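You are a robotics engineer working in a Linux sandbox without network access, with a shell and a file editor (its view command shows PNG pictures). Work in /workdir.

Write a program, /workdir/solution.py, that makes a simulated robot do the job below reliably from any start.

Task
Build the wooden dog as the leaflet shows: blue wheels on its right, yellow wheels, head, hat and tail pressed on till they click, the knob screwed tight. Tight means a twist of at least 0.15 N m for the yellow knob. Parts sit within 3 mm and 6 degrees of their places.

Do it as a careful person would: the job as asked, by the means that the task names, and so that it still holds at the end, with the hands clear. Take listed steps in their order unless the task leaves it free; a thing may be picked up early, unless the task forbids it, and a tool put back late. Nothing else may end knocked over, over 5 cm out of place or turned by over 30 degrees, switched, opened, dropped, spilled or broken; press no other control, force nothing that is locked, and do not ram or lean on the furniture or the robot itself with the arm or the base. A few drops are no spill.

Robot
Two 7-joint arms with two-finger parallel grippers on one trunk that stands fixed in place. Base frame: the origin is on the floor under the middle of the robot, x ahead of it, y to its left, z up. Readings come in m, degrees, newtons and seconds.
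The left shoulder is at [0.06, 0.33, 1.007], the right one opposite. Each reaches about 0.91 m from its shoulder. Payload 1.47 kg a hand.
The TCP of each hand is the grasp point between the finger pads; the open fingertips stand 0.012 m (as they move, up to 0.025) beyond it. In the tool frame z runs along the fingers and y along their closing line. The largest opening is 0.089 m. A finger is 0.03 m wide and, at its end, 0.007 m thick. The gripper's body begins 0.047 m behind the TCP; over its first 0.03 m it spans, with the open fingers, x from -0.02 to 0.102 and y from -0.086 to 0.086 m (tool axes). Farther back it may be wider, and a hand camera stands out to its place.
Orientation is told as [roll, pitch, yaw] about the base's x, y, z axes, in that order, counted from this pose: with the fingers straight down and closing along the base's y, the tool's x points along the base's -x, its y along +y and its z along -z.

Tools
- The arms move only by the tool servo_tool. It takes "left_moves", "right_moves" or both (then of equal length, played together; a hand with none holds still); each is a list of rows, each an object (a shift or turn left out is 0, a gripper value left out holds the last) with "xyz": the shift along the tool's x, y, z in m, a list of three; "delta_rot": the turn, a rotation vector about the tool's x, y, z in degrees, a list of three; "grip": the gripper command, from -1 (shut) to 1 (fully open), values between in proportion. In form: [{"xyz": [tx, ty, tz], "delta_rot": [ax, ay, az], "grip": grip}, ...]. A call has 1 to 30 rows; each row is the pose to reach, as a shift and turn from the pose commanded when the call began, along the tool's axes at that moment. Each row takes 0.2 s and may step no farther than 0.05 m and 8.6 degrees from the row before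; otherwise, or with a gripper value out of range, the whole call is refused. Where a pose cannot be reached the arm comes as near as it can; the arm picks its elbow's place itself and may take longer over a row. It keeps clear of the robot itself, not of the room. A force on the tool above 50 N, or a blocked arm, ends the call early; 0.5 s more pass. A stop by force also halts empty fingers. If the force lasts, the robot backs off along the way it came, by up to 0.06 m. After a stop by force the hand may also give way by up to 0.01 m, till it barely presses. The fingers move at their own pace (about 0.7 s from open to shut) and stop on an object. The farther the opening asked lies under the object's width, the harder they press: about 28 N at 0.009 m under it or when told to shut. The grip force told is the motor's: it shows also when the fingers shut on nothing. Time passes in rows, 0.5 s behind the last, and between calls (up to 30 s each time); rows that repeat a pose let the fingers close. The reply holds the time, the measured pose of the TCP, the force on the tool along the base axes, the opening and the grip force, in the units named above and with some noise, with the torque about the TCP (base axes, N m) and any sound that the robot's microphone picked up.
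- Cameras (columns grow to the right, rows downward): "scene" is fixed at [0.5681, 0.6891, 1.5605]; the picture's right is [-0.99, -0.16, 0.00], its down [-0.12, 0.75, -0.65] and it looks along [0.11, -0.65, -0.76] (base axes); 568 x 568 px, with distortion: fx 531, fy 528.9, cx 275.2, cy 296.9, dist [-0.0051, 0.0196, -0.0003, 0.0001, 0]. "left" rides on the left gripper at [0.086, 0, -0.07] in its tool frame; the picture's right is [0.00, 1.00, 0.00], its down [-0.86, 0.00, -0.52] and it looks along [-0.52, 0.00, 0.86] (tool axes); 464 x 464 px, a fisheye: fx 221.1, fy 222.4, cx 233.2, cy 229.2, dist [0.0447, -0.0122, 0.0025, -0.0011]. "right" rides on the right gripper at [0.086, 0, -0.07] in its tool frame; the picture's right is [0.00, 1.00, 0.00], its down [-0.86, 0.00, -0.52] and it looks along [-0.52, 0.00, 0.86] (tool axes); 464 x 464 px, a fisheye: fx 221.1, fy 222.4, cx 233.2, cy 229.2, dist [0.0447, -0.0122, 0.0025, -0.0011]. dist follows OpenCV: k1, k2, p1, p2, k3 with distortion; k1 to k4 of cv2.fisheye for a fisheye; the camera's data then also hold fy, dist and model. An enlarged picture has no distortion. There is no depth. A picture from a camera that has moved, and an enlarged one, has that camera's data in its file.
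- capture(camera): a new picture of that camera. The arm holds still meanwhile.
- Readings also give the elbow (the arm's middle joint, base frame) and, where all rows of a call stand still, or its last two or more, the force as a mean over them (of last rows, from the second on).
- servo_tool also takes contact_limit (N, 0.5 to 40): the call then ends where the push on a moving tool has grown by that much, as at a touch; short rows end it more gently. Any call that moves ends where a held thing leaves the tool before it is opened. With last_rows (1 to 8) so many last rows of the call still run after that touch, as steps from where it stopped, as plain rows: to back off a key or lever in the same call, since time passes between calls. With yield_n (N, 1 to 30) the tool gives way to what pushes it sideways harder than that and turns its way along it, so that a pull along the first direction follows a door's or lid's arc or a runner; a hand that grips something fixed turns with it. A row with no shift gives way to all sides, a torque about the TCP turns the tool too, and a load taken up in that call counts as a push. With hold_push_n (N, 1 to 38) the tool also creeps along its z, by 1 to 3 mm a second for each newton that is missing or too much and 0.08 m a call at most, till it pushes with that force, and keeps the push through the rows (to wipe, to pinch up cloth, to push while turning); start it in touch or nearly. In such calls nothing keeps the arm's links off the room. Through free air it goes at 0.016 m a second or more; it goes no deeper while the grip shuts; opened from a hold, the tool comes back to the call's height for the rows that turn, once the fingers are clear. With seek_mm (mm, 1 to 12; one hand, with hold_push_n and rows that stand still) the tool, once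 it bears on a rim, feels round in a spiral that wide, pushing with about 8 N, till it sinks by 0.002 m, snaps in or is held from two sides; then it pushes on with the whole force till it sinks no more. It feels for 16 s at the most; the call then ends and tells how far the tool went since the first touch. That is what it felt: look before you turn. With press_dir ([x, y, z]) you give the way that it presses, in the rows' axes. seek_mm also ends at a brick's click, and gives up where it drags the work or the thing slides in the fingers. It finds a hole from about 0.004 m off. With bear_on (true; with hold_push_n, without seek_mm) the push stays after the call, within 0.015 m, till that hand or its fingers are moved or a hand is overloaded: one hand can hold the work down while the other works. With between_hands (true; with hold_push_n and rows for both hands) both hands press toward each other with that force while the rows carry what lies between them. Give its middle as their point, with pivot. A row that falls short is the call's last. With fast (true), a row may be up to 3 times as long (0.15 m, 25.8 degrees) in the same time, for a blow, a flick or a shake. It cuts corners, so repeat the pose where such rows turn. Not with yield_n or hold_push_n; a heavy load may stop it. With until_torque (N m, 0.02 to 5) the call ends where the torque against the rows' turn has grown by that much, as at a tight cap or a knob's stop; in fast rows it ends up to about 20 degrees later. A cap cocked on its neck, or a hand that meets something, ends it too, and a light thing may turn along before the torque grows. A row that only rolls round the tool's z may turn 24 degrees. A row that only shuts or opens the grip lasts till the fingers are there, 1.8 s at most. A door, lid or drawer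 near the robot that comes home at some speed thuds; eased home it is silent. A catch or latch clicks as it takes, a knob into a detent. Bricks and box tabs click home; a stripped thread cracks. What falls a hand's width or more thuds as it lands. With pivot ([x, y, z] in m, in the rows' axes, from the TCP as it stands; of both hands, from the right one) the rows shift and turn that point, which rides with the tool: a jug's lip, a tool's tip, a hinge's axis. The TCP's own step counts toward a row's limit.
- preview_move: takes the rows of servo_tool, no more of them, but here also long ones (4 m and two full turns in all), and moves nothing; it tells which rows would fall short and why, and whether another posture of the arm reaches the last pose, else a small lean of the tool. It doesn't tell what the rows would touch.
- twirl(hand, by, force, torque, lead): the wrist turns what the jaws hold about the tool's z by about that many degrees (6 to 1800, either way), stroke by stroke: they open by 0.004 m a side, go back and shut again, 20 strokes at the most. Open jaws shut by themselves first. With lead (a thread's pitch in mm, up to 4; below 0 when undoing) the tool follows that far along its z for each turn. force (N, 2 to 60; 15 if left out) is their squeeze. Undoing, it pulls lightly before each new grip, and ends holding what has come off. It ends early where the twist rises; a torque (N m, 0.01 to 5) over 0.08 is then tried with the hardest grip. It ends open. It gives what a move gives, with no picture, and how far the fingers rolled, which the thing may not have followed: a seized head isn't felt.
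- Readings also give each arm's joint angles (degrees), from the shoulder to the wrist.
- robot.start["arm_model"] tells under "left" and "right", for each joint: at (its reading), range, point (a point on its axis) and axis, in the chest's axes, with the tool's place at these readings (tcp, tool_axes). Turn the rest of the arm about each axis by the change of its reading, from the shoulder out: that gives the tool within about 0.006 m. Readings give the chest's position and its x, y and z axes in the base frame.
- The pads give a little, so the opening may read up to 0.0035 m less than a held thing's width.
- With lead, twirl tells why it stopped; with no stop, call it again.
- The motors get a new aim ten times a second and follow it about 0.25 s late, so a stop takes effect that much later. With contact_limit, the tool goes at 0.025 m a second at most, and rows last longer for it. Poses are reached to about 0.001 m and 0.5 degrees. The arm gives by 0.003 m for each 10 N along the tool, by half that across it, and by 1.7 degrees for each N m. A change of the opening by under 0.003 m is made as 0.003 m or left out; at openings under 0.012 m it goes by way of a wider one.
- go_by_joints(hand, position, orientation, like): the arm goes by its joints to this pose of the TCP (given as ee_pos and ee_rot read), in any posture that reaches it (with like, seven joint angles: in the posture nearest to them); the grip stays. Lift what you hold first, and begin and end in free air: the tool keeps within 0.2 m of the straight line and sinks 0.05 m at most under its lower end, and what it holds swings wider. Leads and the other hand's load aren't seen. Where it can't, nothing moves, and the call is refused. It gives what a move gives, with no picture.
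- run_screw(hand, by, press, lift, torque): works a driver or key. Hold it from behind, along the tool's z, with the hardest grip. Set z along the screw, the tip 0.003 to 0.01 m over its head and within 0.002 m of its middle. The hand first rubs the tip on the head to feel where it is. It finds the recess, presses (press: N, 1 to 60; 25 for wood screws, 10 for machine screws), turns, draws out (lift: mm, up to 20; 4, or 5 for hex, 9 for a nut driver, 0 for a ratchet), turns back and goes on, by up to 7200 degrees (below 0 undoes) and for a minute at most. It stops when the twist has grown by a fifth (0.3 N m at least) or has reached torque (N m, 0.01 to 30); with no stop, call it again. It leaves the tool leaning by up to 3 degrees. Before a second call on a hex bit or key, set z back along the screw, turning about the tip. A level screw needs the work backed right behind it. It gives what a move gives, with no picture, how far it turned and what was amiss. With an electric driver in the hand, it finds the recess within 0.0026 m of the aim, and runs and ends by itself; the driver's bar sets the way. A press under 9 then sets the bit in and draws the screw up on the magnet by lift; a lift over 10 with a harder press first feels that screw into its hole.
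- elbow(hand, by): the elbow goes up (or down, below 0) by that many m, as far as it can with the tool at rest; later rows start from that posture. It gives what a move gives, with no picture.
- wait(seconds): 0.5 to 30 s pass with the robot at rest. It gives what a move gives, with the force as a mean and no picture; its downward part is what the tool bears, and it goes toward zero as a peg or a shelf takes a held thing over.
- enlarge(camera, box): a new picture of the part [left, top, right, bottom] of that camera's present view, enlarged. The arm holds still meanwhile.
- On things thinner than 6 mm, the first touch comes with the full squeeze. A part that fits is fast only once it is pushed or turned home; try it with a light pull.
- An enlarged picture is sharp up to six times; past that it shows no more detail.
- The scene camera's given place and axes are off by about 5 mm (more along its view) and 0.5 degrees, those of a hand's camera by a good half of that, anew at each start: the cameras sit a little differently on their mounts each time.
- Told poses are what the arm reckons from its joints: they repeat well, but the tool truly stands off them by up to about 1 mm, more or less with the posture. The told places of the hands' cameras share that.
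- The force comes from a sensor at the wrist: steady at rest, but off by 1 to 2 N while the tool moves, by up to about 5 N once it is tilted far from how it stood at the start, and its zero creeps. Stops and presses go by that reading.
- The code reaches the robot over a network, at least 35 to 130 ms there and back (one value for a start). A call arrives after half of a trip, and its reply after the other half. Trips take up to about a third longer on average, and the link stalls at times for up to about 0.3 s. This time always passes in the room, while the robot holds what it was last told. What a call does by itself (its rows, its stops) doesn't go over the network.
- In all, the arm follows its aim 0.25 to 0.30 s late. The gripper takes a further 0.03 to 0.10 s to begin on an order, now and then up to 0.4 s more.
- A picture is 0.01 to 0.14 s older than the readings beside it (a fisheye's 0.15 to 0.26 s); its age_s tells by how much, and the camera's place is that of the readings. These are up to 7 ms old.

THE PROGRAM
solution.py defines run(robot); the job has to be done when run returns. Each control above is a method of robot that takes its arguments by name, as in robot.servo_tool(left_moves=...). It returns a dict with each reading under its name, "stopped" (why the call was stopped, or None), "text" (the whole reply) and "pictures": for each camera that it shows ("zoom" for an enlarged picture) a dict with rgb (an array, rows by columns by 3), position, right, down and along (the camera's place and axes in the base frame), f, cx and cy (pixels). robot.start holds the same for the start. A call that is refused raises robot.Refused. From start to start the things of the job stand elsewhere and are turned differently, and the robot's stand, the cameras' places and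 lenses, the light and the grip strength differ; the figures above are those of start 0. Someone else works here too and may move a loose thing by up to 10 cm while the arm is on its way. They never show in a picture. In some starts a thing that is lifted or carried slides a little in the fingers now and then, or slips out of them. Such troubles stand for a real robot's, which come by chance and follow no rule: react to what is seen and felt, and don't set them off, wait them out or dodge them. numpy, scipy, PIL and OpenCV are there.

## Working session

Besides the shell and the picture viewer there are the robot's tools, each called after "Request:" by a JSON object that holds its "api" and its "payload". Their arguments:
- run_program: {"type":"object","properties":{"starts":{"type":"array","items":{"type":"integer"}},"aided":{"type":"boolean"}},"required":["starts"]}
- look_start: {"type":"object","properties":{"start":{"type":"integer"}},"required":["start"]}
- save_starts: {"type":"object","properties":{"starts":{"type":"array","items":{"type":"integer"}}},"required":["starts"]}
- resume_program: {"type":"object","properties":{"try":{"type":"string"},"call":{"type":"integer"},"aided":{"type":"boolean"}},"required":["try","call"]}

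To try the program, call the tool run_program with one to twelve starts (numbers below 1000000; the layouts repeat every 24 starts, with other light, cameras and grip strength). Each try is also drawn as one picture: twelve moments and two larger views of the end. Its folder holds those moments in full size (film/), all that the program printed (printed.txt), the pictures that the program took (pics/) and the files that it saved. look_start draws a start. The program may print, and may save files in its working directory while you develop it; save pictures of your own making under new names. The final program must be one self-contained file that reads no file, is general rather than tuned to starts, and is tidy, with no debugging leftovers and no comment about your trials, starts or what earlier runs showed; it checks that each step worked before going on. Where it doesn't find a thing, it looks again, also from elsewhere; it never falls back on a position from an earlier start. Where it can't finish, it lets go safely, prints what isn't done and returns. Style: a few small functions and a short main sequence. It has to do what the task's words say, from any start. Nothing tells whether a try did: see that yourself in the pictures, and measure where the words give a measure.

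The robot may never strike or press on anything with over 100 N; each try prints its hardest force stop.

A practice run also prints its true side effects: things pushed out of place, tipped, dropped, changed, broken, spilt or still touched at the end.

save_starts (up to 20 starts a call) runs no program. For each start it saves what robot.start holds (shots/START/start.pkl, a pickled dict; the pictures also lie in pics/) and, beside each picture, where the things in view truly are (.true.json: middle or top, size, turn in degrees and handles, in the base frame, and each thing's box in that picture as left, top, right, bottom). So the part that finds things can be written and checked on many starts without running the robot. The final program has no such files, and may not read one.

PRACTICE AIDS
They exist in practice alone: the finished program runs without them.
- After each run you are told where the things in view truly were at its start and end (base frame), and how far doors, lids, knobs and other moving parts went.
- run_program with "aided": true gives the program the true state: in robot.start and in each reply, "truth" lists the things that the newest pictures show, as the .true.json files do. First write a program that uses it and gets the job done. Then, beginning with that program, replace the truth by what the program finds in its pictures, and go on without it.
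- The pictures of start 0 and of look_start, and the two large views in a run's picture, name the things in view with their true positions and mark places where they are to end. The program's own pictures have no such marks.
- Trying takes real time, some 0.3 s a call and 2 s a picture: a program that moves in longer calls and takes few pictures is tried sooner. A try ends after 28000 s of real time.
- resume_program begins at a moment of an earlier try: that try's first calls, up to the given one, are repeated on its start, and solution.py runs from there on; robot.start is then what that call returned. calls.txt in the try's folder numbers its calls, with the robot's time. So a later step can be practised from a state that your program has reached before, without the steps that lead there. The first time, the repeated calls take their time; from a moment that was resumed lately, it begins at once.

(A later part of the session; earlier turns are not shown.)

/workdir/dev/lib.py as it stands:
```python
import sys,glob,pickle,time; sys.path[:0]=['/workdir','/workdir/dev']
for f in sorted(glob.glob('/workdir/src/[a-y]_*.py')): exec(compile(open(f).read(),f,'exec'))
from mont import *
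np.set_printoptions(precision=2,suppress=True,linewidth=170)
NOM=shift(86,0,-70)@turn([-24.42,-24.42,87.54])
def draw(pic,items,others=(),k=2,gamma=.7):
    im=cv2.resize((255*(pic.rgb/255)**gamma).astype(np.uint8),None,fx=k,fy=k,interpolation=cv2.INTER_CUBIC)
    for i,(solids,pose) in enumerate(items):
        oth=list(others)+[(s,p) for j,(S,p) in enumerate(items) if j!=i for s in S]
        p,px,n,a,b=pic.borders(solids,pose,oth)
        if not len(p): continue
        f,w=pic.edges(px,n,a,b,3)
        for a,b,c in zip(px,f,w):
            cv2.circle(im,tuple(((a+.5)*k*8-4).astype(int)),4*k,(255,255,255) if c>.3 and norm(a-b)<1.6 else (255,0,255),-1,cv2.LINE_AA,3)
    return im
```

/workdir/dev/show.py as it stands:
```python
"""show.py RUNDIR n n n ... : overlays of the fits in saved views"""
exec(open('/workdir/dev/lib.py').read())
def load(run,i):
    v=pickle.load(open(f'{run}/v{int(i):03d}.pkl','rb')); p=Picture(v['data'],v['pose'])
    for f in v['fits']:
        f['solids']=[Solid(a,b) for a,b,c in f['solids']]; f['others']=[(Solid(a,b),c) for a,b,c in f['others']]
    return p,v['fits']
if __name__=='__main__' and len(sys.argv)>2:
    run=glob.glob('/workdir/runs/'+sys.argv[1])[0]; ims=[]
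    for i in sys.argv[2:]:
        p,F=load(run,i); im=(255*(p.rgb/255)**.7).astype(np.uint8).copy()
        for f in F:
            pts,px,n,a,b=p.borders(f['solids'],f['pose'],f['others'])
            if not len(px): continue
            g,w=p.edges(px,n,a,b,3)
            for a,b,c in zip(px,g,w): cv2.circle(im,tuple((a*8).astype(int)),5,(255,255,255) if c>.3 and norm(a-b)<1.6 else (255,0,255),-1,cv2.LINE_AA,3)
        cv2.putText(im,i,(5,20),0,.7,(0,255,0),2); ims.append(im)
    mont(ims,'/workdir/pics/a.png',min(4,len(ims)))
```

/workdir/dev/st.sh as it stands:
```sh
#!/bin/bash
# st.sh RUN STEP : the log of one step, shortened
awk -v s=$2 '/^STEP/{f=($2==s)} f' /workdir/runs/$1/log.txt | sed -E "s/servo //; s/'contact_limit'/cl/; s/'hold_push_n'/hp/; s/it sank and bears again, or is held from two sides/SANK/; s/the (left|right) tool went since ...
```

View /workdir/pics/a.png

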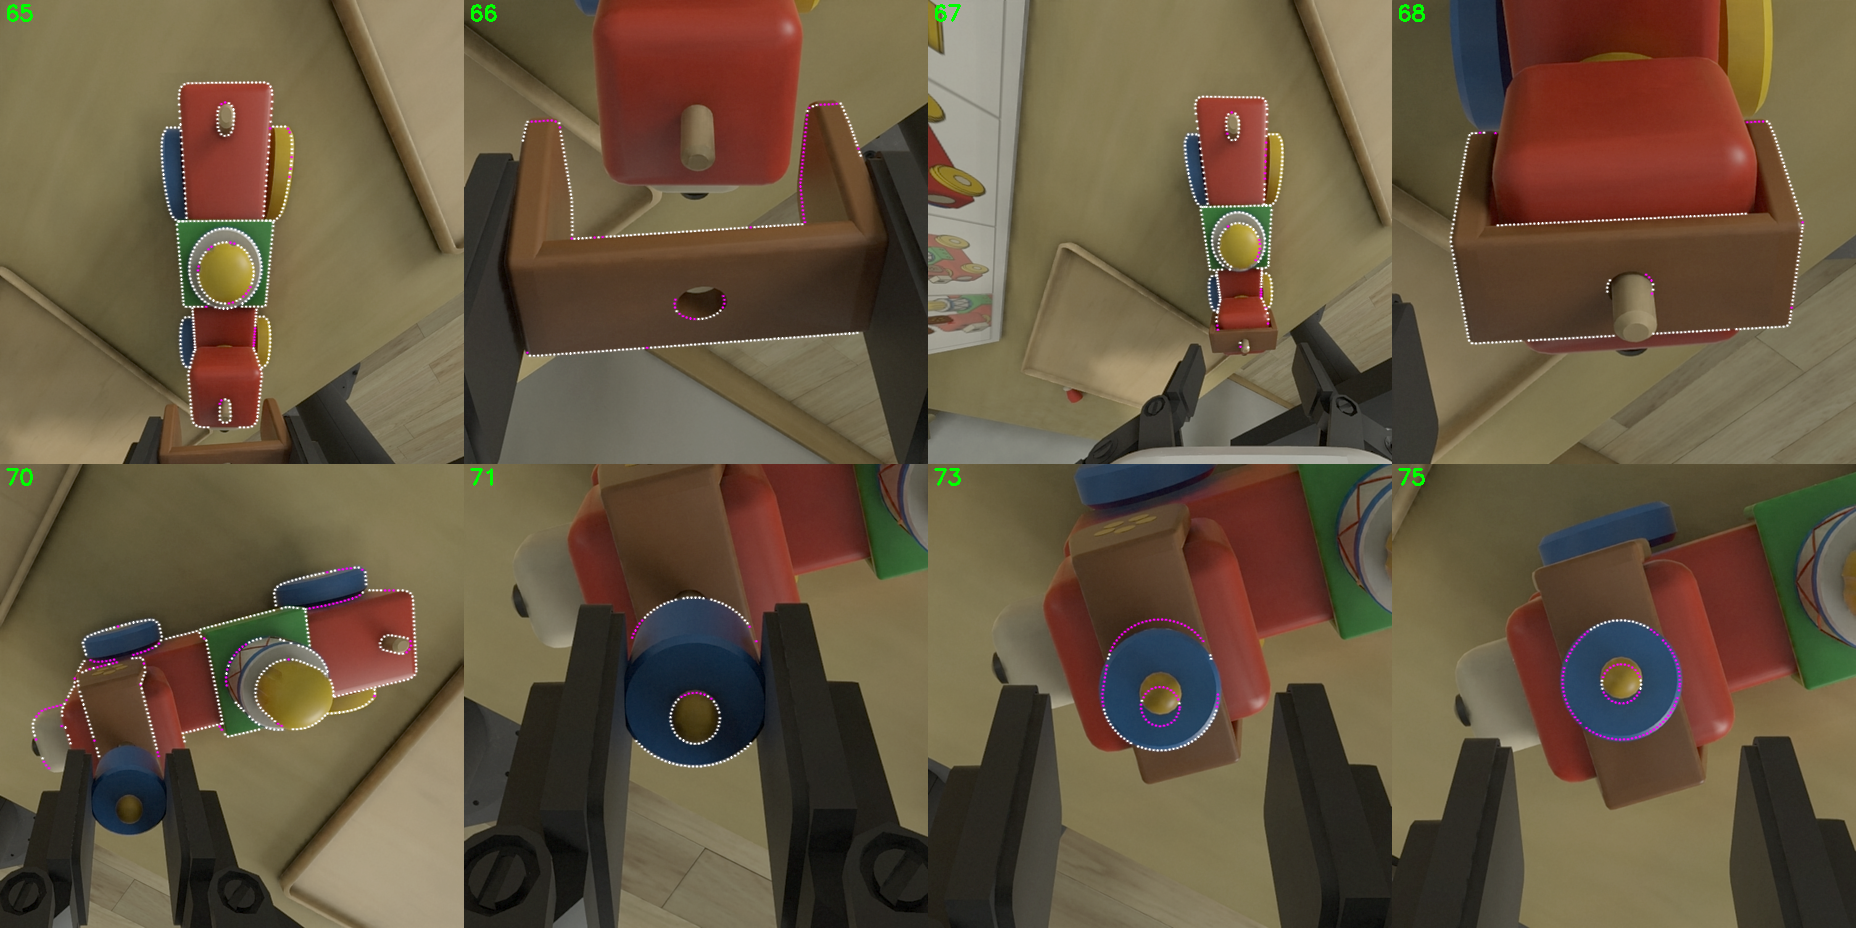

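```bash
cd /workdir && dev/st.sh 021_start41 17 150 | head -40; dev/st.sh 021_start43 17 150 | head -40
```

```text
STEP 17 putting the tail on call 675
 v88 search tail 0.64 [704.81 373.86 709.94] up [0. 0. 1.]
 #684 t1372 l {cl: 6} [705.2 373.7 738.6] F [0.4, 1.2, 0.2] w32.4 g0  
 v89 fit red 43 share 0.75 at [597.78  15.8  716.68] moved [ 0.44 -0.87  0.1   0.16 -0.34 -0.27]
 v90 fit red 2 share 0.74 at [559.32  80.46 790.52] moved [ 0.56  0.    0.41 -0.33 -0.19 -0.02]
 #693 t1384 l {cl: 3} [560.9  79.4 808.4] F [0.6, 1.2, 0.4] w20.0 g27  
 #698 t1390 l {cl: 5} [561.8  78.5 805.9] F [0.5, 1.1, 0.8] w20.0 g28 5: TOUCH 
 #699 t1401 l {hp: 10, 'seek_mm': 3} [561.   79.4 799.6] F [0.8, 1.1, 1.6] w20.0 g28 3: SANK : [-0.0012, 0.0015, -0.0061]
 #700 t1402 l {cl: 3} [561.4  78.5 799.4] F [0.6, 0.8, 0.9] w20.0 g28 4: TOUCH 
 v91 fit red 43 share 0.83 at [597.94  16.04 716.68] moved [0.16 0.24 0.   0.04 0.32 0.73]
 v92 fit red 2 share 0.16 at [559.33  78.36 768.72] moved [-0.34 -0.7  -0.33  0.19 -0.15  0.08]
 SEATED tail False [ 0.  0.  2. -0.  0.  0.]
 v93 fit red 43 share 0.81 at [598.5  16.4 716.7] moved [ 0.56  0.36  0.02  0.21 -0.17  0.51]
 v94 fit red 2 share 0.13 at [559.58  78.87 768.96] moved [ 0.07 -0.03 -0.22  0.06  0.08 -0.03]
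 SEATED tail False [-0.  0.  2.  0. -0. -0.]
 v95 fit red 43 share 0.77 at [598.76  15.75 717.02] moved [ 0.26 -0.65  0.32 -0.23 -0.15  0.07]
 v96 fit red 2 share 0.03 at [559.38  78.59 768.82] moved [-0.17  0.19 -0.33 -0.21 -0.19 -0.04]
 SEATED tail False [ 0.  0.  2. -0. -0.  0.]
MISHAP the tail has not stayed on
 v97 search body 0.51 [597.7   16.37 716.81] up [-0.   -0.01  1.  ]
 v97 search tail 0.41 [ 769.45 -659.91  716.77] up [-0.99 -0.   -0.1 ]
 v101 search tail 0.30 [ 762.11 -668.15  716.87] up [-0.99 -0.   -0.1 ]
MISHAP the place is out of reach
 v102 search body 0.47 [597.57  16.17 717.1 ] up [-0.   -0.01  1.  ]
 v102 search tail 0.45 [ 755.06 -654.38  716.8 ] up [-0.99 -0.   -0.1 ]
 v106 search tail 0.29 [ 761.52 -669.63  716.78] up [-0.99  0.   -0.1 ]
 v107 search tail 0.31 [ 761.34 -666.71  716.93] up [-0.99  0.   -0.1 ]
MISHAP the tail is not where it was
 v108 search body 0.48 [597.47  16.47 716.83] up [-0.   -0.01  1.  ]
 v108 search tail 0.43 [ 759.22 -653.07  716.83] up [-0.99  0.   -0.1 ]
 v112 search tail 0.30 [ 760.17 -668.58  716.81] up [-0.99  0.   -0.1 ]
 v113 search tail 0.30 [ 762.17 -666.3   716.92] up [-0.99 -0.   -0.1 ]
MISHAP the tail is not where it was
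STEP 17 putting the tail on call 731
 v90 search tail 0.82 [716.99 438.44 721.73] up [-0.99 -0.   -0.1 ]
 #741 t1465 l {cl: 6} [741.3 430.2 740.3] F [1.4, -1.0, -0.4] w59.8 g0  
 #743 t1468 l  [730.4 437.9 761.5] F [1.4, -0.5, -0.4] w0.0 g21 3: the held thing left the tool 
MISHAP the left arm was stopped: stopped in row 3 (left hand): the held thing left the tool; the commanded pose is now the measured one
 v91 search body 0.49 [673.35 297.31 721.73] up [-0.  0.  1.]
 v91 search tail 0.79 [726.1  431.23 721.78] up [-0.99 -0.   -0.1 ]
 #764 t1524 l {cl: 6} [719.4 433.7 799.2] F [1.8, -0.8, -0.3] w11.9 g0  
 v95 search tail 0.86 [722.82 430.   721.97] up [-0.99 -0.   -0.1 ]
 #770 t1558 l {cl: 6} [746.2 427.4 739.7] F [1.6, -1.1, -0.4] w60.9 g0  
 #771 t1560 l  [749.3 425.4 751.2] F [0.4, -2.2, 6.3] w0.0 g22 2: the held thing left the tool 
MISHAP the grip on the tail missed
 v96 search body 0.47 [673.58 297.76 721.84] up [-0.  0.  1.]
 v96 search tail 0.75 [752.36 437.62 721.81] up [-0.99 -0.   -0.1 ]
 v100 search tail 0.82 [749.78 437.12 721.78] up [-0.99  0.   -0.1 ]
MISHAP there is no way to take the tail
 v101 search body 0.51 [675.5  298.23 721.62] up [-0.  0.  1.]
 v101 search tail 0.78 [752.61 437.46 721.83] up [-0.99  0.   -0.1 ]
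 #813 t1697 l {cl: 6} [760.4 418.8 792.7] F [3.2, -0.7, -2.5] w24.1 g0  
 v105 search tail 0.75 [749.23 437.64 721.72] up [-0.99 -0.   -0.1 ]
MISHAP there is no way to take the tail
```

```bash
cd /workdir && dev/st.sh 021_start47 17 190; dev/st.sh 021_start40 17 150 | head -30
```

```text
STEP 17 putting the tail on call 716
 #719 t1524 l {cl: 6} [675.4 426.9 799.4] F [0.2, 1.2, -0.6] w0.0 g23  
 v88 search tail 0.82 [684.31 426.22 721.4 ] up [-0.99  0.   -0.1 ]
 #725 t1563 l {cl: 6} [700.1 444.2 737.9] F [0.2, 1.4, -0.4] w60.0 g0  
 v89 fit red 2 share 0.90 at [588.05 296.68 745.99] moved [-0.21 -1.22 -0.57 -1.48  0.96  1.39]
 #734 t1576 l {cl: 4} [588.8 318.6 742.6] F [0.8, 1.4, -0.3] w49.1 g28  
 #739 t1582 l {cl: 3} [588.3 318.1 737.6] F [0.7, 1.3, -0.5] w49.1 g28 7: TOUCH 
 v90 search tail 0.79 [587.06 294.37 721.93] up [-0.99  0.   -0.1 ]
 #749 t1607 l {cl: 6} [587.7 316.2 741.6] F [0.5, 1.0, -0.1] w32.0 g0  
 #754 t1618 l {cl: 6} [541.2 159.9 757. ] F [0.3, 1.1, -0.3] w19.6 g28  
 v91 fit red 2 share 0.93 at [564.02 160.09 737.43] moved [-0.54 -0.12  0.28 -0.73  1.17  0.02]
 #758 t1622 l {cl: 4} [541.6 159.9 736.7] F [0.3, 1.0, -0.4] w19.6 g28  
 #763 t1630 l {cl: 3} [541.1 160.9 728.5] F [-0.1, 0.7, -0.1] w19.6 g28 13: TOUCH 
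 v92 search tail 0.75 [563.2  160.49 704.94] up [ 0. -0.  1.]
 #771 t1644 l  [562.1 161.9 794.7] F [0.1, 1.1, -0.4] w32.0 g0  left hand out of reach, approached as far as the arm can: row 13 (row 13: joint 7 at its end (1 is at the shoulder); short by 
 #772 t1645 l  [561.8 163.4 794.7] F [0.0, 1.2, -0.5] w32.0 g0  left hand out of reach, approached as far as the arm can: row 1 (row 1: joint 7 at its end (1 is at the shoulder); short by 0.
 #773 t1646 l  [561.8 163.4 794.6] F [0.1, 0.9, -0.5] w32.0 g0  left hand out of reach, approached as far as the arm can: row 1 (row 1: joint 7 at its end (1 is at the shoulder); short by 0.
 #774 t1647 l  [561.5 165.4 794.6] F [0.5, 1.3, -0.5] w32.0 g0  left hand out of reach, approached as far as the arm can: row 1 (row 1: joint 7 at its end (1 is at the shoulder); short by 0.
 #775 t1648 l  [561.1 163.8 794.6] F [0.5, 1.3, -0.5] w32.0 g0  left hand out of reach, approached as far as the arm can: row 1 (row 1: joint 6, 7 at its end (1 is at the shoulder); short by
MISHAP the left arm fell short
 #777 t1650 l  [558.8 164.4 846.9] F [0.2, 1.2, -0.7] w44.0 g0  left hand out of reach, approached as far as the arm can: row 5 (row 5: joint 6, 7 at its end (1 is at the shoulder); short by
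 v93 search body 0.52 [668.64  95.24 716.7 ] up [-0.  0.  1.]
 v93 search tail 0.60 [563.7  159.96 704.93] up [ 0. -0.  1.]
 v97 search tail 0.74 [562.93 160.31 704.91] up [ 0. -0.  1.]
 #801 t1719 l {cl: 6} [567.4 165.  736.4] F [0.2, 1.1, -0.5] w32.0 g0  
 #803 t1722 l  [591.6 130.4 858.4] F [0.6, 1.1, -0.3] w20.1 g28  left hand out of reach, approached as far as the arm can: row 7 (row 7: joint 6 at its end (1 is at the shoulder); short by 0
 #804 t1723 l  [589.  130.4 870.2] F [0.1, 0.9, -0.3] w20.1 g28  left hand out of reach, approached as far as the arm can: row 1 (row 1: joint 6 at its end (1 is at the shoulder); short by 0
 REFUSED go_by_joints it found no way there; nothing moved
MISHAP the left arm found no way: it found no way there; nothing moved
 #805 t1725 l  [588.5 130.  881.2] F [0.5, 0.9, -0.7] w20.1 g28  left hand out of reach, approached as far as the arm can: row 2 (row 2: joint 6 at its end (1 is at the shoulder); short by 0
 #808 t1730 l {cl: 6} [578.3 179.8 761.8] F [0.3, 1.0, -0.5] w20.1 g27  
 v98 fit red 2 share 0.74 at [572.71 176.15 730.41] moved [-0.23  0.1   0.52  0.58  0.25  0.  ]
 #812 t1735 l {cl: 4} [577.9 179.1 741.7] F [0.3, 0.8, -0.8] w20.1 g28  
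 #817 t1741 l {cl: 3} [578.4 178.7 736.3] F [-0.2, 1.5, -0.3] w20.1 g28 9: TOUCH 
 v99 search body 0.49 [668.48  94.93 716.66] up [-0.  0.  1.]
 v99 search tail 0.60 [574.09 174.39 705.15] up [ 0.01 -0.01  1.  ]
 v103 search tail 0.74 [573.09 175.38 704.96] up [-0. -0.  1.]
 #844 t1806 l {cl: 6} [567.9 172.4 736.9] F [0.3, 0.8, -0.2] w32.0 g0  
 #846 t1811 l  [610.5 105.1 863.7] F [0.2, 1.2, -0.3] w0.0 g23 9: the held thing left the tool heard: thud
MISHAP the left arm was stopped: stopped in row 9 (left hand): the held thing left the tool; the commanded pose is now the measured one
 v104 search body 0.49 [667.65  94.79 716.96] up [-0.  0.  1.]
 v104 search tail 0.50 [ 765.03 -560.86  705.01] up [-0. -0.  1.]
 v108 search tail 0.28 [ 756.97 -570.25  716.84] up [-0.99  0.   -0.1 ]
MISHAP the place is out of reach
STEP 17 putting the tail on call 613
 v81 search tail 0.85 [792.86 241.66 721.61] up [-0.99 -0.   -0.11]
 #622 t1249 l {cl: 6} [765.9 244.1 737.5] F [1.5, -0.4, -0.6] w32.4 g0  
 #625 t1258 l  [662.9 150.7 768.5] F [1.8, -0.8, -0.2] w19.6 g28  left hand out of reach, approached as far as the arm can: row 6 (row 6: the arm is s
 REFUSED go_by_joints it found no way there; nothing moved
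MISHAP the left arm found no way: it found no way there; nothing moved
 #627 t1260 l  [660.9 150.  837.7] F [1.7, -0.4, -0.5] w19.6 g28  left hand out of reach, approached as far as the arm can: row 1 (row 1: the arm is s
 #628 t1266 l {cl: 3} [660.9 149.9 779.3] F [2.0, -0.5, -0.4] w19.6 g28  
 #629 t1269 l {cl: 3} [660.7 150.7 742. ] F [1.8, -0.8, 0.5] w19.6 g28 15: TOUCH 
 #631 t1273 l  [658.8 150.5 870.6] F [1.8, -0.6, -0.2] w31.6 g0  left hand out of reach, approached as far as the arm can: row 10 (row 10: the arm is 
 v82 search body 0.56 [672.92 -96.92 716.64] up [ 0. -0.  1.]
 v82 search tail 0.51 [664.11 133.21 709.99] up [ 0. -0.  1.]
 v86 search tail 0.61 [665.58 132.82 710.19] up [ 0.01 -0.    1.  ]
 #658 t1342 r {cl: 6} [663.  129.8 791.3] F [-0.5, -0.2, -0.6] w32.4 g0  
 #659 t1345 r {cl: 6} [662.9 129.8 742.9] F [-0.6, -0.2, -0.6] w32.4 g0  
 #663 t1354 r {cl: 6} [ 705.  -163.4  821.5] F [-0.6, -0.3, -0.6] w20.0 g28  
 v87 fit red 43 share 0.72 at [672.28 -97.97 716.22] moved [-0.63 -1.05 -0.42 -0.13  0.14  0.17]
 v88 fit red 2 share 0.84 at [ 708.54 -161.81  788.2 ] moved [ 0.5   0.12 -0.81 -0.45  1.11  0.01]
 #669 t1360 r {cl: 3} [ 706.4 -163.8  814. ] F [-0.7, -0.2, -0.7] w20.0 g28  
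 #674 t1367 r {cl: 5} [ 706.3 -163.5  800.1] F [-0.9, -0.1, 1.9] w20.0 g28  
 v89 fit red 43 share 0.81 at [672.44 -97.93 715.96] moved [ 0.16  0.04 -0.27  0.04 -0.18 -0.16]
 v90 fit red 2 share 1.00 at [ 708.96 -162.42  767.01] moved [ 0.16 -0.09 -1.01  0.13  0.22 -0.29]
 SEATED tail True [ 0.17 -0.05  0.99  0.06  0.25 -0.29]
```

```bash
cd /workdir && dev/st.sh 021_start24 1 150 | grep -v "joints\|cl: 15" | head -75; dev/st.sh 021_start24 7 150 | grep -v "search \(head\|drum\|ears\|collar\|knob\|hat\|tail\)"; dev/st.sh 021_start47 1 150 | grep -B4 -A3 "left the tool" | head -12
```

```text
STEP 1 mounting the blue wheels call 20
 v6 search blue wheel 0.93 [673.22 153.17 710.12] up [0. 0. 1.]
 #28 t58 l {cl: 6} [672.6 153.2 768. ] F [-0.1, 0.1, -0.1] w19.6 g0  
 #32 t68 l {cl: 6} [572.1 550.2 787.7] F [-0.1, 0.3, -0.3] w7.9 g28  
 v7 fit blue 3 share 0.97 at [572.21 550.63 728.37] moved [-0.06 -0.12 -1.86 -0.07 -0.48  0.05]
 #36 t72 l {cl: 4} [571.2 549.6 769.2] F [-0.1, 0.2, -0.3] w7.9 g28  
 #41 t77 l {cl: 3} [571.  550.5 765.5] F [0.0, 0.3, -0.4] w7.9 g28 7: TOUCH 
 v8 search blue wheel 0.93 [716.1  307.04 710.02] up [0. 0. 1.]
 #51 t93 l {cl: 6} [712.5 307.1 767.1] F [0.1, 0.2, -0.2] w19.6 g0  
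 #55 t102 l {cl: 6} [685.  518.2 787.4] F [0.0, 0.1, -0.4] w7.9 g28  
 v9 fit blue 3 share 0.95 at [688.26 519.03 730.4 ] moved [ 0.2  -0.02  0.5   0.11 -0.35 -0.14]
 #59 t106 l {cl: 4} [684.5 517.7 767. ] F [-0.1, 0.2, -0.3] w7.9 g28  
 #64 t112 l {cl: 3} [683.9 518.2 762.2] F [0.1, 0.1, 0.2] w7.9 g28 8: TOUCH 
 v10 search body 0.90 [697.21  -4.8  704.46] up [ 0. -0.  1.]
 #76 t147 l {cl: 6} [703.5  -2.7 793.2] F [0.0, 0.0, -0.4] w19.6 g0  
 #78 t150 l  [703.3  16.1 885.9] F [0.0, 0.3, -0.8] w0.0 g23 5: the held thing left the tool 
MISHAP the left arm was stopped: stopped in row 5 (left hand): the held thing left the tool; the commanded pose is now the measured one
 v11 search body 0.90 [706.1   -6.71 704.23] up [ 0. -0.  1.]
 v11 search head 0.81 [ 586.97 -217.12  732.84] up [-0. -1.  0.]
 v11 search saddle 0.89 [ 565.74 -109.12  705.02] up [-0. -0.  1.]
 v11 search blue wheel 0.85 [689.01 521.24 704.93] up [-0.  0.  1.]
 v11 search blue wheel 0.84 [571.98 551.9  704.97] up [0. 0. 1.]
 v11 search yellow wheel 0.84 [588.4  313.61 709.95] up [-0. -0.  1.]
 v11 search yellow wheel 0.82 [546.04 204.81 709.95] up [-0. -0.  1.]
 v11 search drum 0.74 [ 614.59 -466.13  704.98] up [0. 0. 1.]
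 v11 search ears 0.79 [ 683.1  -217.89  709.9 ] up [ 0. -0.  1.]
 v11 search collar 0.82 [642.24 400.9  709.97] up [-0.  0.  1.]
 v11 search knob 0.86 [ 689.76 -372.44  709.99] up [0. 0. 1.]
 v11 search hat 0.68 [ 725.33 -329.07  709.97] up [0. 0. 1.]
 v11 search tail 0.80 [685.48 410.26 721.74] up [-0.99  0.   -0.1 ]
 #99 t200 l {cl: 6} [667.3 521.1 823.4] F [0.1, 0.1, -0.5] w12.1 g0  
 v15 search blue wheel 0.90 [687.69 519.78 705.22] up [0. 0. 1.]
 #105 t210 l {cl: 6} [684.2 518.4 762.2] F [0.3, 0.3, -0.5] w20.0 g0  
 #109 t217 l {cl: 6} [685.2 518.1 787.5] F [0.1, 0.3, -0.6] w7.9 g28  
 v16 fit blue 3 share 0.93 at [688.09 519.3  730.63] moved [ 0.32 -0.01  0.34  0.16 -0.81 -0.01]
 #113 t221 l {cl: 4} [683.9 518.3 767. ] F [0.2, 0.4, -0.7] w7.9 g28  
 #118 t226 l {cl: 3} [684.1 517.1 762.4] F [0.1, 0.3, -0.1] w7.9 g28 6: TOUCH 
 v17 search blue wheel 0.91 [571.4  550.67 705.19] up [-0.  0.  1.]
 #128 t242 l {cl: 6} [571.8 550.2 763.3] F [0.0, 0.0, -0.5] w19.6 g0  
 #132 t249 l {cl: 6} [572.2 550.3 787.7] F [-0.1, 0.1, -0.6] w7.9 g28  
 v18 fit blue 3 share 0.98 at [571.76 550.12 727.88] moved [ 0.38 -0.11 -1.85 -0.16 -0.71 -0.19]
 #136 t253 l {cl: 4} [571.3 550.4 769.6] F [-0.2, 0.3, -0.8] w7.9 g28  
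 #141 t259 l {cl: 3} [572.  550.4 765.5] F [0.0, 0.2, -0.2] w7.9 g28 6: TOUCH 
 v19 search body 0.90 [706.07  -6.22 704.72] up [0. 0. 1.]
 #153 t292 l {cl: 6} [712.4  -1.  791.8] F [-0.2, 0.2, -0.8] w20.0 g0  
 #158 t304 l {cl: 6} [701.8 252.3 822.3] F [-0.1, 0.3, -3.6] w7.9 g28  
 v20 fit red 9 share 0.80 at [707.27 248.19 731.35] moved [ 0.54 -0.9  -4.15 -0.66 -1.39  0.16]
 #162 t308 l {cl: 4} [700.7 251.9 806.3] F [0.1, 0.5, -2.1] w7.9 g28  
 #164 t310 l {cl: 3} [700.3 251.5 805.3] F [-0.4, 0.0, -1.9] w7.9 g27 4: TOUCH 
MISHAP the body met something on its way down
 #166 t317 l {cl: 3} [700.  252.  816.5] F [0.3, 0.1, -3.3] w7.9 g28  
 #167 t319 l {cl: 3} [700.4 251.6 804.9] F [0.0, 0.1, -2.5] w7.9 g28 7: TOUCH 
 v21 search body 0.83 [707.1  248.56 709.78] up [-0.  0.  1.]
 v21 search head 0.75 [ 588.43 -215.8   732.96] up [-0. -1. -0.]
 v21 search saddle 0.91 [ 565.09 -109.02  705.08] up [-0. -0.  1.]
 v21 search blue wheel 0.85 [688.68 520.9  704.98] up [ 0. -0.  1.]
 v21 search blue wheel 0.81 [571.6  552.35 704.95] up [ 0. -0.  1.]
 v21 search yellow wheel 0.82 [587.79 314.05 709.93] up [-0. -0.  1.]
 v21 search yellow wheel 0.78 [545.48 205.08 709.9 ] up [-0. -0.  1.]
 v21 search drum 0.67 [ 613.78 -465.68  704.97] up [-0. -0.  1.]
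 v21 search ears 0.81 [ 682.83 -217.57  709.88] up [ 0. -0.  1.]
 v21 search collar 0.84 [641.71 400.75 709.96] up [-0.  0.  1.]
 v21 search knob 0.86 [ 689.53 -371.52  709.99] up [0. 0. 1.]
 v21 search hat 0.66 [ 725.07 -327.89  709.95] up [0. 0. 1.]
 v21 search tail 0.75 [685.14 409.61 721.73] up [-0.99  0.   -0.1 ]
 v25 search blue wheel 0.91 [572.05 550.01 705.18] up [-0.  0.  1.]
 #193 t374 l {cl: 6} [572.4 549.3 763.3] F [-0.2, 0.2, -0.5] w19.3 g0  
 #197 t382 l {cl: 6} [571.5 550.4 787.2] F [-0.3, 0.2, -0.7] w7.9 g28  
 v26 fit blue 3 share 0.98 at [571.68 550.46 729.27] moved [ 0.26 -0.1  -0.26 -0.03 -0.49 -0.07]
 #201 t386 l {cl: 4} [571.7 550.1 768.6] F [-0.3, 0.3, -0.9] w7.9 g28  
 #206 t392 l {cl: 3} [572.  549.9 763.3] F [-0.4, 0.3, -0.4] w7.9 g28 7: TOUCH 
 v27 search blue wheel 0.91 [687.82 518.69 705.12] up [-0.  0.  1.]
 #216 t407 l {cl: 6} [684.2 518.  762.5] F [-0.2, 0.6, -0.6] w19.6 g0  
 #220 t414 l {cl: 6} [685.1 517.9 786.2] F [-0.2, 0.4, -0.7] w7.9 g28  
 v28 fit blue 3 share 0.93 at [688.85 519.09 729.33] moved [-0.06 -0.06  0.31 -0.   -0.65  0.08]
STEP 7 putting the saddle on call 440
 #443 t801 l {cl: 6} [553.9 -89.9 799.7] F [-0.8, 0.2, -0.9] w19.3 g0  
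 v53 search saddle 0.87 [ 567.22 -110.66  705.34] up [ 0. -0.  1.]
 #450 t820 r {cl: 6} [ 567.3 -110.8  733.8] F [-0.3, -0.3, 0.3] w70.0 g0  
 #452 t823 r  [ 572.4 -103.   848.1] F [-0.4, -0.4, 0.0] w0.0 g21 5: the held thing left the tool 
MISHAP the right arm was stopped: stopped in row 5 (right hand): the held thing left the tool; the commanded pose is now the measured one
 v54 search body 0.82 [621.6    1.   716.51] up [0. 0. 1.]
 v54 search saddle 0.60 [595.66 -99.32 704.95] up [-0.  0.  1.]
 v58 search saddle 0.68 [597.9  -99.9  705.14] up [ 0. -0.  1.]
 #477 t877 r {cl: 6} [ 598.3 -101.1  745. ] F [-0.3, -0.5, 0.2] w61.9 g0  
MISHAP the grip on the saddle missed
 v59 search body 0.79 [619.79  -0.06 716.56] up [0. 0. 1.]
 v59 search saddle 0.75 [591.61 -90.54 705.12] up [ 0. -0.  1.]
 v63 search saddle 0.77 [591.52 -88.49 726.  ] up [-0.  0. -1.]
MISHAP there is no way to take the saddle
 v64 search body 0.84 [619.93   0.75 716.86] up [ 0. -0.  1.]
 v64 search saddle 0.83 [591.   -86.89 725.99] up [-0.  0. -1.]
 #523 t979 r {cl: 6} [575.1 -95.3 792.1] F [-0.1, -0.4, 0.2] w23.9 g0  
 v68 search saddle 0.83 [591.22 -87.88 726.02] up [-0.  0. -1.]
MISHAP there is no way to take the saddle
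 #63 t118 l {cl: 4} [583.8 586.7 767.3] F [0.3, 0.4, -0.3] w8.0 g27  
 #68 t125 l {cl: 3} [583.4 586.1 762.2] F [0.4, 0.4, 0.0] w8.0 g28 8: TOUCH 
 v10 search body 0.88 [718.07 106.96 704.31] up [0. 0. 1.]
 #78 t152 l {cl: 6} [713.4  98.  791.8] F [0.2, 0.5, -0.1] w19.6 g0  
 #80 t155 l  [703.1 105.3 883.9] F [0.4, 0.6, -0.5] w0.0 g23 5: the held thing left the tool 
MISHAP the left arm was stopped: stopped in row 5 (left hand): the held thing left the tool; the commanded pose is now the measured one
 v11 search body 0.88 [709.34 101.65 704.57] up [-0. -0.  1.]
 v11 search head 0.71 [596.42 -93.49 732.99] up [-0. -1.  0.]
 v11 search saddle 0.86 [ 632.55 -422.84  705.17] up [-0.  0.  1.]
```

```bash
cd /workdir && python dev/show.py 021_start24 53 58 63 68; python - <<'E'
import cv2,numpy as np
a=cv2.imread('/workdir/pics/a.png'); print(a.shape)
E
ls runs/021_start24/ | grep -v pkl; ls runs/021_start24/film; sed -n '448,456p;475,482p' runs/021_start24/calls.txt | cut -c1-200
```

```text
(464, 1856, 3)
calls.txt
film
film.png
log.txt
pics
printed.txt
solution.py
00_0s.png
01_53s.png
02_76s.png
03_115s.png
04_171s.png
05_229s.png
06_320s.png
07_403s.png
08_550s.png
09_763s.png
10_863s.png
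11_997s.png
448 815.5 s servo_tool
449 816.5 s servo_tool
450 819.6 s servo_tool
451 821.3 s servo_tool
452 823.3 s servo_tool
453 824.5 s servo_tool
454 825.4 s servo_tool
455 826.6 s servo_tool
456 828.2 s servo_tool
475 873.4 s servo_tool
476 874.4 s servo_tool
477 877.1 s servo_tool
478 878.7 s servo_tool
479 879.9 s servo_tool
480 880.9 s servo_tool
481 882.1 s servo_tool
482 885.0 s servo_tool
```

View /workdir/pics/a.png

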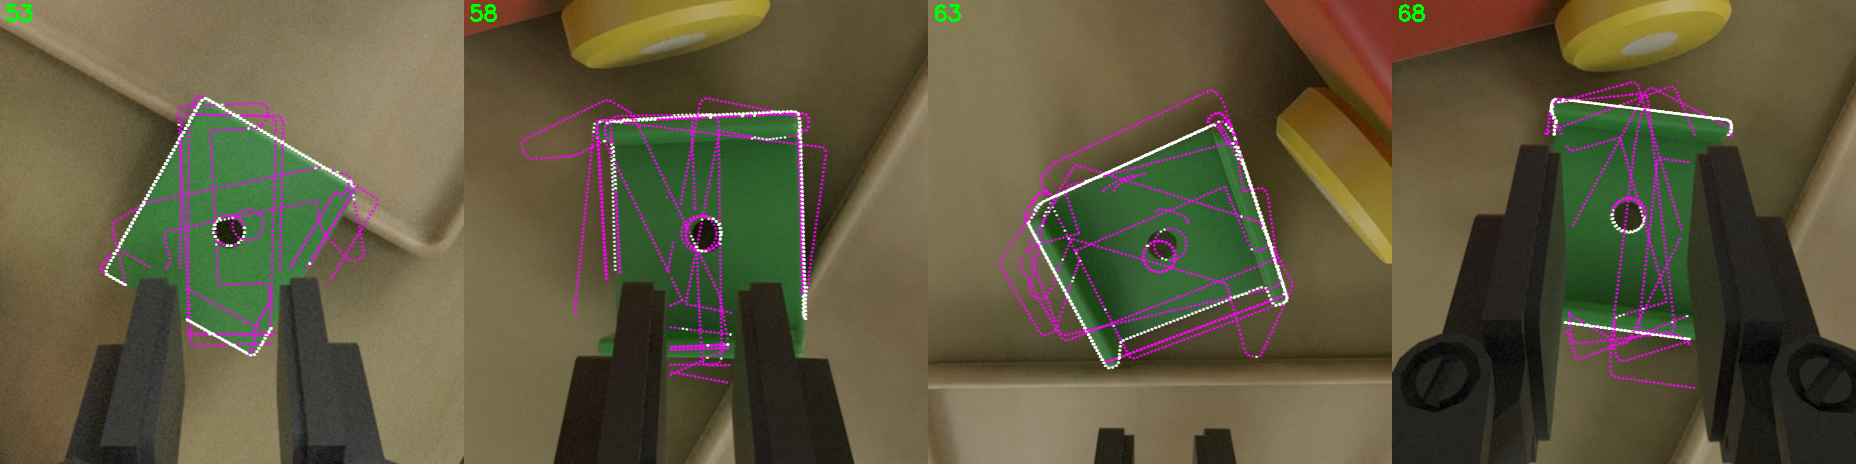

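```bash
cd /workdir && for a in "41 8" "41 12" "40 14" "44 4" "27 1" "39 15"; do set -- $a; echo "=== $a"; dev/st.sh 021_start$1 $2 230 | grep -v "search \(head\|drum\|ears\|collar\|knob\|hat\|tail\|saddle\) 0.[6-9].*XX" | grep -B5 -A1 MISHAP | head -9; dev/st.sh 021_start$1 $2 230 | grep -A22 MISHAP | grep -E "search $(dev/st.sh 021_start$1 $2 | head -1 | awk '{print $5}')" | head -2; done; dev/st.sh 021_start43 2 150 | grep -v "search \(head\|drum\|ears\|collar\|knob\|hat\|tail\|saddle\)" | head -50
```

```text
=== 41 8
STEP 8 putting the drum on call 305
 #308 t523 r {cl: 6} [522.8 -80.7 799.4] F [-0.4, 0.0, 0.0] w71.3 g0  
 v39 search drum 0.71 [535.76 -62.23 705.14] up [-0. -0.  1.]
 #314 t533 r {cl: 6} [535.3 -62.4 745.9] F [0.4, -0.3, 0.5] w52.0 g0 12: TOUCH 
MISHAP the right hand met something on its way down
 v40 search body 0.75 [595.42  16.42 717.25] up [-0.01 -0.    1.  ]
 v40 search drum 0.59 [507.89  -8.86 704.96] up [0. 0. 1.]
 v44 search drum 0.67 [509.25  -9.37 705.16] up [-0. -0.  1.]
=== 41 12
STEP 12 putting the head on call 496
 #499 t1020 l {cl: 6} [ 543.8 -170.4  799.8] F [0.4, 0.6, -0.7] w49.2 g0  
 v63 search head 0.81 [ 575.39 -194.22  733.15] up [ 0. -1. -0.]
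 #507 t1044 r {cl: 6} [ 551.8 -180.   767.8] F [-1.0, 1.3, 2.2] w82.8 g0 8: TOUCH 
MISHAP the right hand met something on its way down
 v64 search body 0.52 [595.49  16.3  717.03] up [-0. -0.  1.]
 v64 search head 0.68 [ 532.22 -186.97  732.98] up [ 0. -1. -0.]
 v68 search head 0.87 [ 534.33 -187.78  733.36] up [ 0. -1. -0.]
=== 40 14
STEP 14 putting the ears on call 524
 #527 t1080 r {cl: 6} [ 719.8 -259.9  800.1] F [-0.3, -0.4, -0.8] w58.0 g0  
 v65 search ears 0.00 [ 739.68 -270.94  709.87] up [ 0. -0.  1.]
 v66 search ears 0.01 [ 740.26 -272.72  709.87] up [ 0. -0.  1.]
MISHAP the ears is not where it was
 v67 search body 0.53 [670.56 -96.01 715.94] up [ 0.01 -0.01  1.  ]
 v67 search ears 0.75 [ 687.19 -326.12  709.91] up [-0.  0.  1.]
 v71 search ears 0.86 [ 685.87 -326.98  710.19] up [0. 0. 1.]
=== 44 4
STEP 4 putting the yellow wheel on call 181
 #184 t310 l {cl: 6} [515.7 305.  800. ] F [-0.1, 0.1, -0.4] w0.0 g22  
 v24 search yellow wheel 0.87 [537.94 304.63 710.27] up [ 0. -0.  1.]
 #190 t320 l {cl: 6} [544.7 304.3 736.5] F [-0.3, 0.2, -0.3] w60.2 g0  
MISHAP the grip on the yellow wheel missed
 v25 search body 0.88 [586.47 592.93 742.8 ] up [ 0.    1.   -0.01]
 v25 search yellow wheel 0.82 [549.81 235.01 709.97] up [ 0. -0.  1.]
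 v29 search yellow wheel 0.88 [547.82 234.66 710.24] up [ 0. -0.  1.]
=== 27 1
 v11 fit red 9 share 0.97 at [604.66  30.88 732.17] moved [-1.87  0.13  2.25 -0.02  0.49  0.96]
 #85 t162 l {cl: 4} [594.   36.5 795.8] F [-0.8, 0.4, -3.0] w8.0 g28  
 #87 t166 l {cl: 3} [594.3  36.1 792.6] F [-0.6, 0.2, -2.2] w8.0 g28 8: TOUCH 
 v12 search body 0.88 [605.12  32.56 705.91] up [0. 0. 1.]
 #98 t188 r {cl: 6} [597.2  35.6 796. ] F [0.2, 0.2, 0.3] w19.6 g0  
MISHAP the grip on the body missed
 v13 search body 0.89 [655.87   0.39 704.6 ] up [0. 0. 1.]
 v13 search blue wheel 0.87 [633.68 479.49 705.01] up [0. 0. 1.]
 v13 search blue wheel 0.85 [512.47 478.2  705.03] up [ 0. -0.  1.]
=== 39 15
 v71 search hat 0.81 [ 712.61 -269.53  710.12] up [-0.  0.  1.]
 #576 t1154 r {cl: 6} [ 702.6 -269.5  741. ] F [1.6, 1.8, -2.6] w35.3 g0  
 #579 t1162 r  [612.7 188.4 879.9] F [0.9, 2.8, -2.4] w23.2 g28  right hand out of reach, approached as far as the arm can: row 1 (row 1: the arm is stretched; short by 0.016 m and 1.0 degrees)
 #580 t1162 r  [611.8 187.3 890.8] F [0.7, 2.0, -1.8] w23.2 g28  right hand out of reach, approached as far as the arm can: row 1 (row 1: the arm is stretched; short by 0.013 m and 0.0 degrees)
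 REFUSED go_by_joints it found no way there; nothing moved
MISHAP the right arm found no way: it found no way there; nothing moved
 #583 t1166 r  [611.2 185.3 898.3] F [0.9, 2.6, -2.0] w23.2 g28  right hand out of reach, approached as far as the arm can: row 2 (row 2: the arm is stretched; short by 0.01 m and 0.0 degrees)
 v73 search hat 0.71 [622.23 131.51 704.98] up [ 0. -0.  1.]
 v77 search hat 0.80 [620.57 129.59 705.13] up [-0.  0.  1.]
STEP 2 putting the yellow wheel on call 146
 #149 t280 l {cl: 6} [582.6 305.8 799.4] F [0.7, -0.2, -0.1] w61.6 g0  
 v18 search yellow wheel 0.95 [600.37 293.24 710.04] up [ 0. -0.  1.]
 #155 t296 l {cl: 6} [600.1 293.2 735.9] F [0.5, 0.1, 0.0] w61.6 g0  
 #159 t303 l {cl: 6} [660.8 384.3 760.8] F [0.4, -0.2, -0.2] w47.6 g28  
 v19 fit yellow 2 share 0.95 at [660.87 384.23 735.13] moved [-0.06  0.04  0.04  0.03  0.48  0.06]
 #164 t308 l {cl: 4} [660.3 383.8 740.6] F [0.3, 0.0, -0.1] w47.6 g28  
 #169 t314 l {cl: 3} [660.8 383.8 736. ] F [0.2, -0.2, 0.7] w47.6 g27 9: TOUCH 
 v20 search yellow wheel 0.94 [660.8  383.5  710.07] up [0. 0. 1.]
 #179 t335 l {cl: 6} [661.4 383.2 735.7] F [0.2, -0.3, 0.0] w59.8 g0  
 #183 t342 l {cl: 6} [659.7 383.8 760.8] F [0.4, -0.3, -0.2] w47.6 g28  
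 v21 fit yellow 2 share 0.94 at [659.1  383.88 735.73] moved [ 0.56  0.03  0.54 -0.04  0.58 -0.02]
 #187 t346 l {cl: 4} [661.  384.4 740.6] F [0.4, -0.4, 0.0] w47.6 g27  
 #192 t352 l {cl: 3} [661.  383.5 735.8] F [0.4, -0.6, 0.1] w47.6 g28 7: TOUCH 
 v22 search yellow wheel 0.94 [659.86 383.4  710.12] up [ 0. -0.  1.]
 #202 t374 l {cl: 6} [659.3 383.2 735.4] F [0.8, -0.7, 0.2] w59.5 g0  
 #206 t380 l {cl: 6} [659.5 384.3 760.8] F [0.2, -0.8, -0.2] w47.6 g28  
 v23 fit yellow 2 share 0.95 at [659.62 384.23 735.53] moved [-0.19  0.07  0.55  0.16  0.55 -0.02]
 #210 t384 l {cl: 4} [659.7 384.2 739.8] F [0.6, -0.4, -0.2] w47.6 g28  
 #215 t390 l {cl: 3} [660.3 384.  735.5] F [0.9, -0.5, 0.2] w47.6 g28 7: TOUCH 
 v24 search yellow wheel 0.94 [660.4  383.99 710.17] up [0. 0. 1.]
 #225 t413 l {cl: 6} [661.  384.6 736.1] F [0.4, -0.8, -0.1] w59.5 g0  
 #229 t420 l {cl: 6} [660.1 384.5 760.4] F [0.3, -0.5, -0.1] w47.6 g28  
 v25 fit yellow 2 share 0.95 at [659.93 384.44 734.55] moved [ 0.2   0.05 -0.03  0.23  0.45  0.01]
 #233 t424 l {cl: 4} [660.  383.8 741.4] F [0.2, -0.3, -0.1] w47.6 g28  
 #238 t430 l {cl: 3} [661.  383.3 736.4] F [0.3, -0.6, 0.0] w47.6 g28 7: TOUCH 
 v26 search yellow wheel 0.94 [660.37 383.53 710.08] up [0. 0. 1.]
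 #248 t452 l {cl: 6} [660.5 383.  735.8] F [0.4, -0.1, 0.3] w59.5 g0  
 #252 t458 l {cl: 6} [660.5 384.  761.3] F [0.2, -0.4, -0.2] w47.3 g28  
 v27 fit yellow 2 share 0.95 at [660.4  383.97 735.97] moved [ 0.27  0.06  0.48  0.24  0.28 -0.12]
 #256 t462 l {cl: 4} [660.2 383.8 740.6] F [0.1, -0.2, -0.3] w47.3 g28  
 #258 t465 l {cl: 3} [660.4 384.1 735.8] F [0.0, -0.6, 0.1] w47.3 g28 6: TOUCH 
MISHAP the yellow wheel cannot be brought to its place
 v28 search body 0.93 [652.94 559.87 742.75] up [ 0.  1. -0.]
 v28 search yellow wheel 0.87 [650.43 220.09 709.89] up [ 0. -0.  1.]
 v28 search yellow wheel 0.87 [661.48 384.02 709.97] up [0. 0. 1.]
 #281 t512 l {cl: 6} [630.8 231.7 799. ] F [0.6, -0.4, -0.3] w71.7 g0  
 v32 search yellow wheel 0.94 [647.62 219.27 710.09] up [ 0. -0.  1.]
 #287 t522 l {cl: 6} [647.9 219.1 735.9] F [-0.1, -0.3, 0.1] w60.5 g0  
 v33 fit red 15 share 0.95 at [651.37 560.45 742.17] moved [-1.57  0.58 -0.58  0.15  0.02  0.23]
 v34 fit yellow 2 share 1.00 at [641.25 500.18 790.97] moved [ 0.14 -0.02  0.18 -0.16  0.47  0.19]
 #296 t534 l {cl: 3} [640.  499.8 806.3] F [0.4, -0.5, -0.1] w47.6 g28  
 #301 t541 l {cl: 5} [640.3 500.3 796.6] F [0.2, -0.3, 1.1] w47.6 g28 11: TOUCH 
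 v35 fit red 15 share 0.92 at [651.69 559.98 742.17] moved [ 0.32 -0.47 -0.   -0.05 -0.15  0.04]
 v36 fit yellow 2 share 0.99 at [640.26 500.26 770.85] moved [ 0.01  0.46  0.34 -0.03 -0.47  0.01]
 SEATED yellow wheel True [ 0.25  0.39  2.84 -0.27 -0.39  0.01]
```

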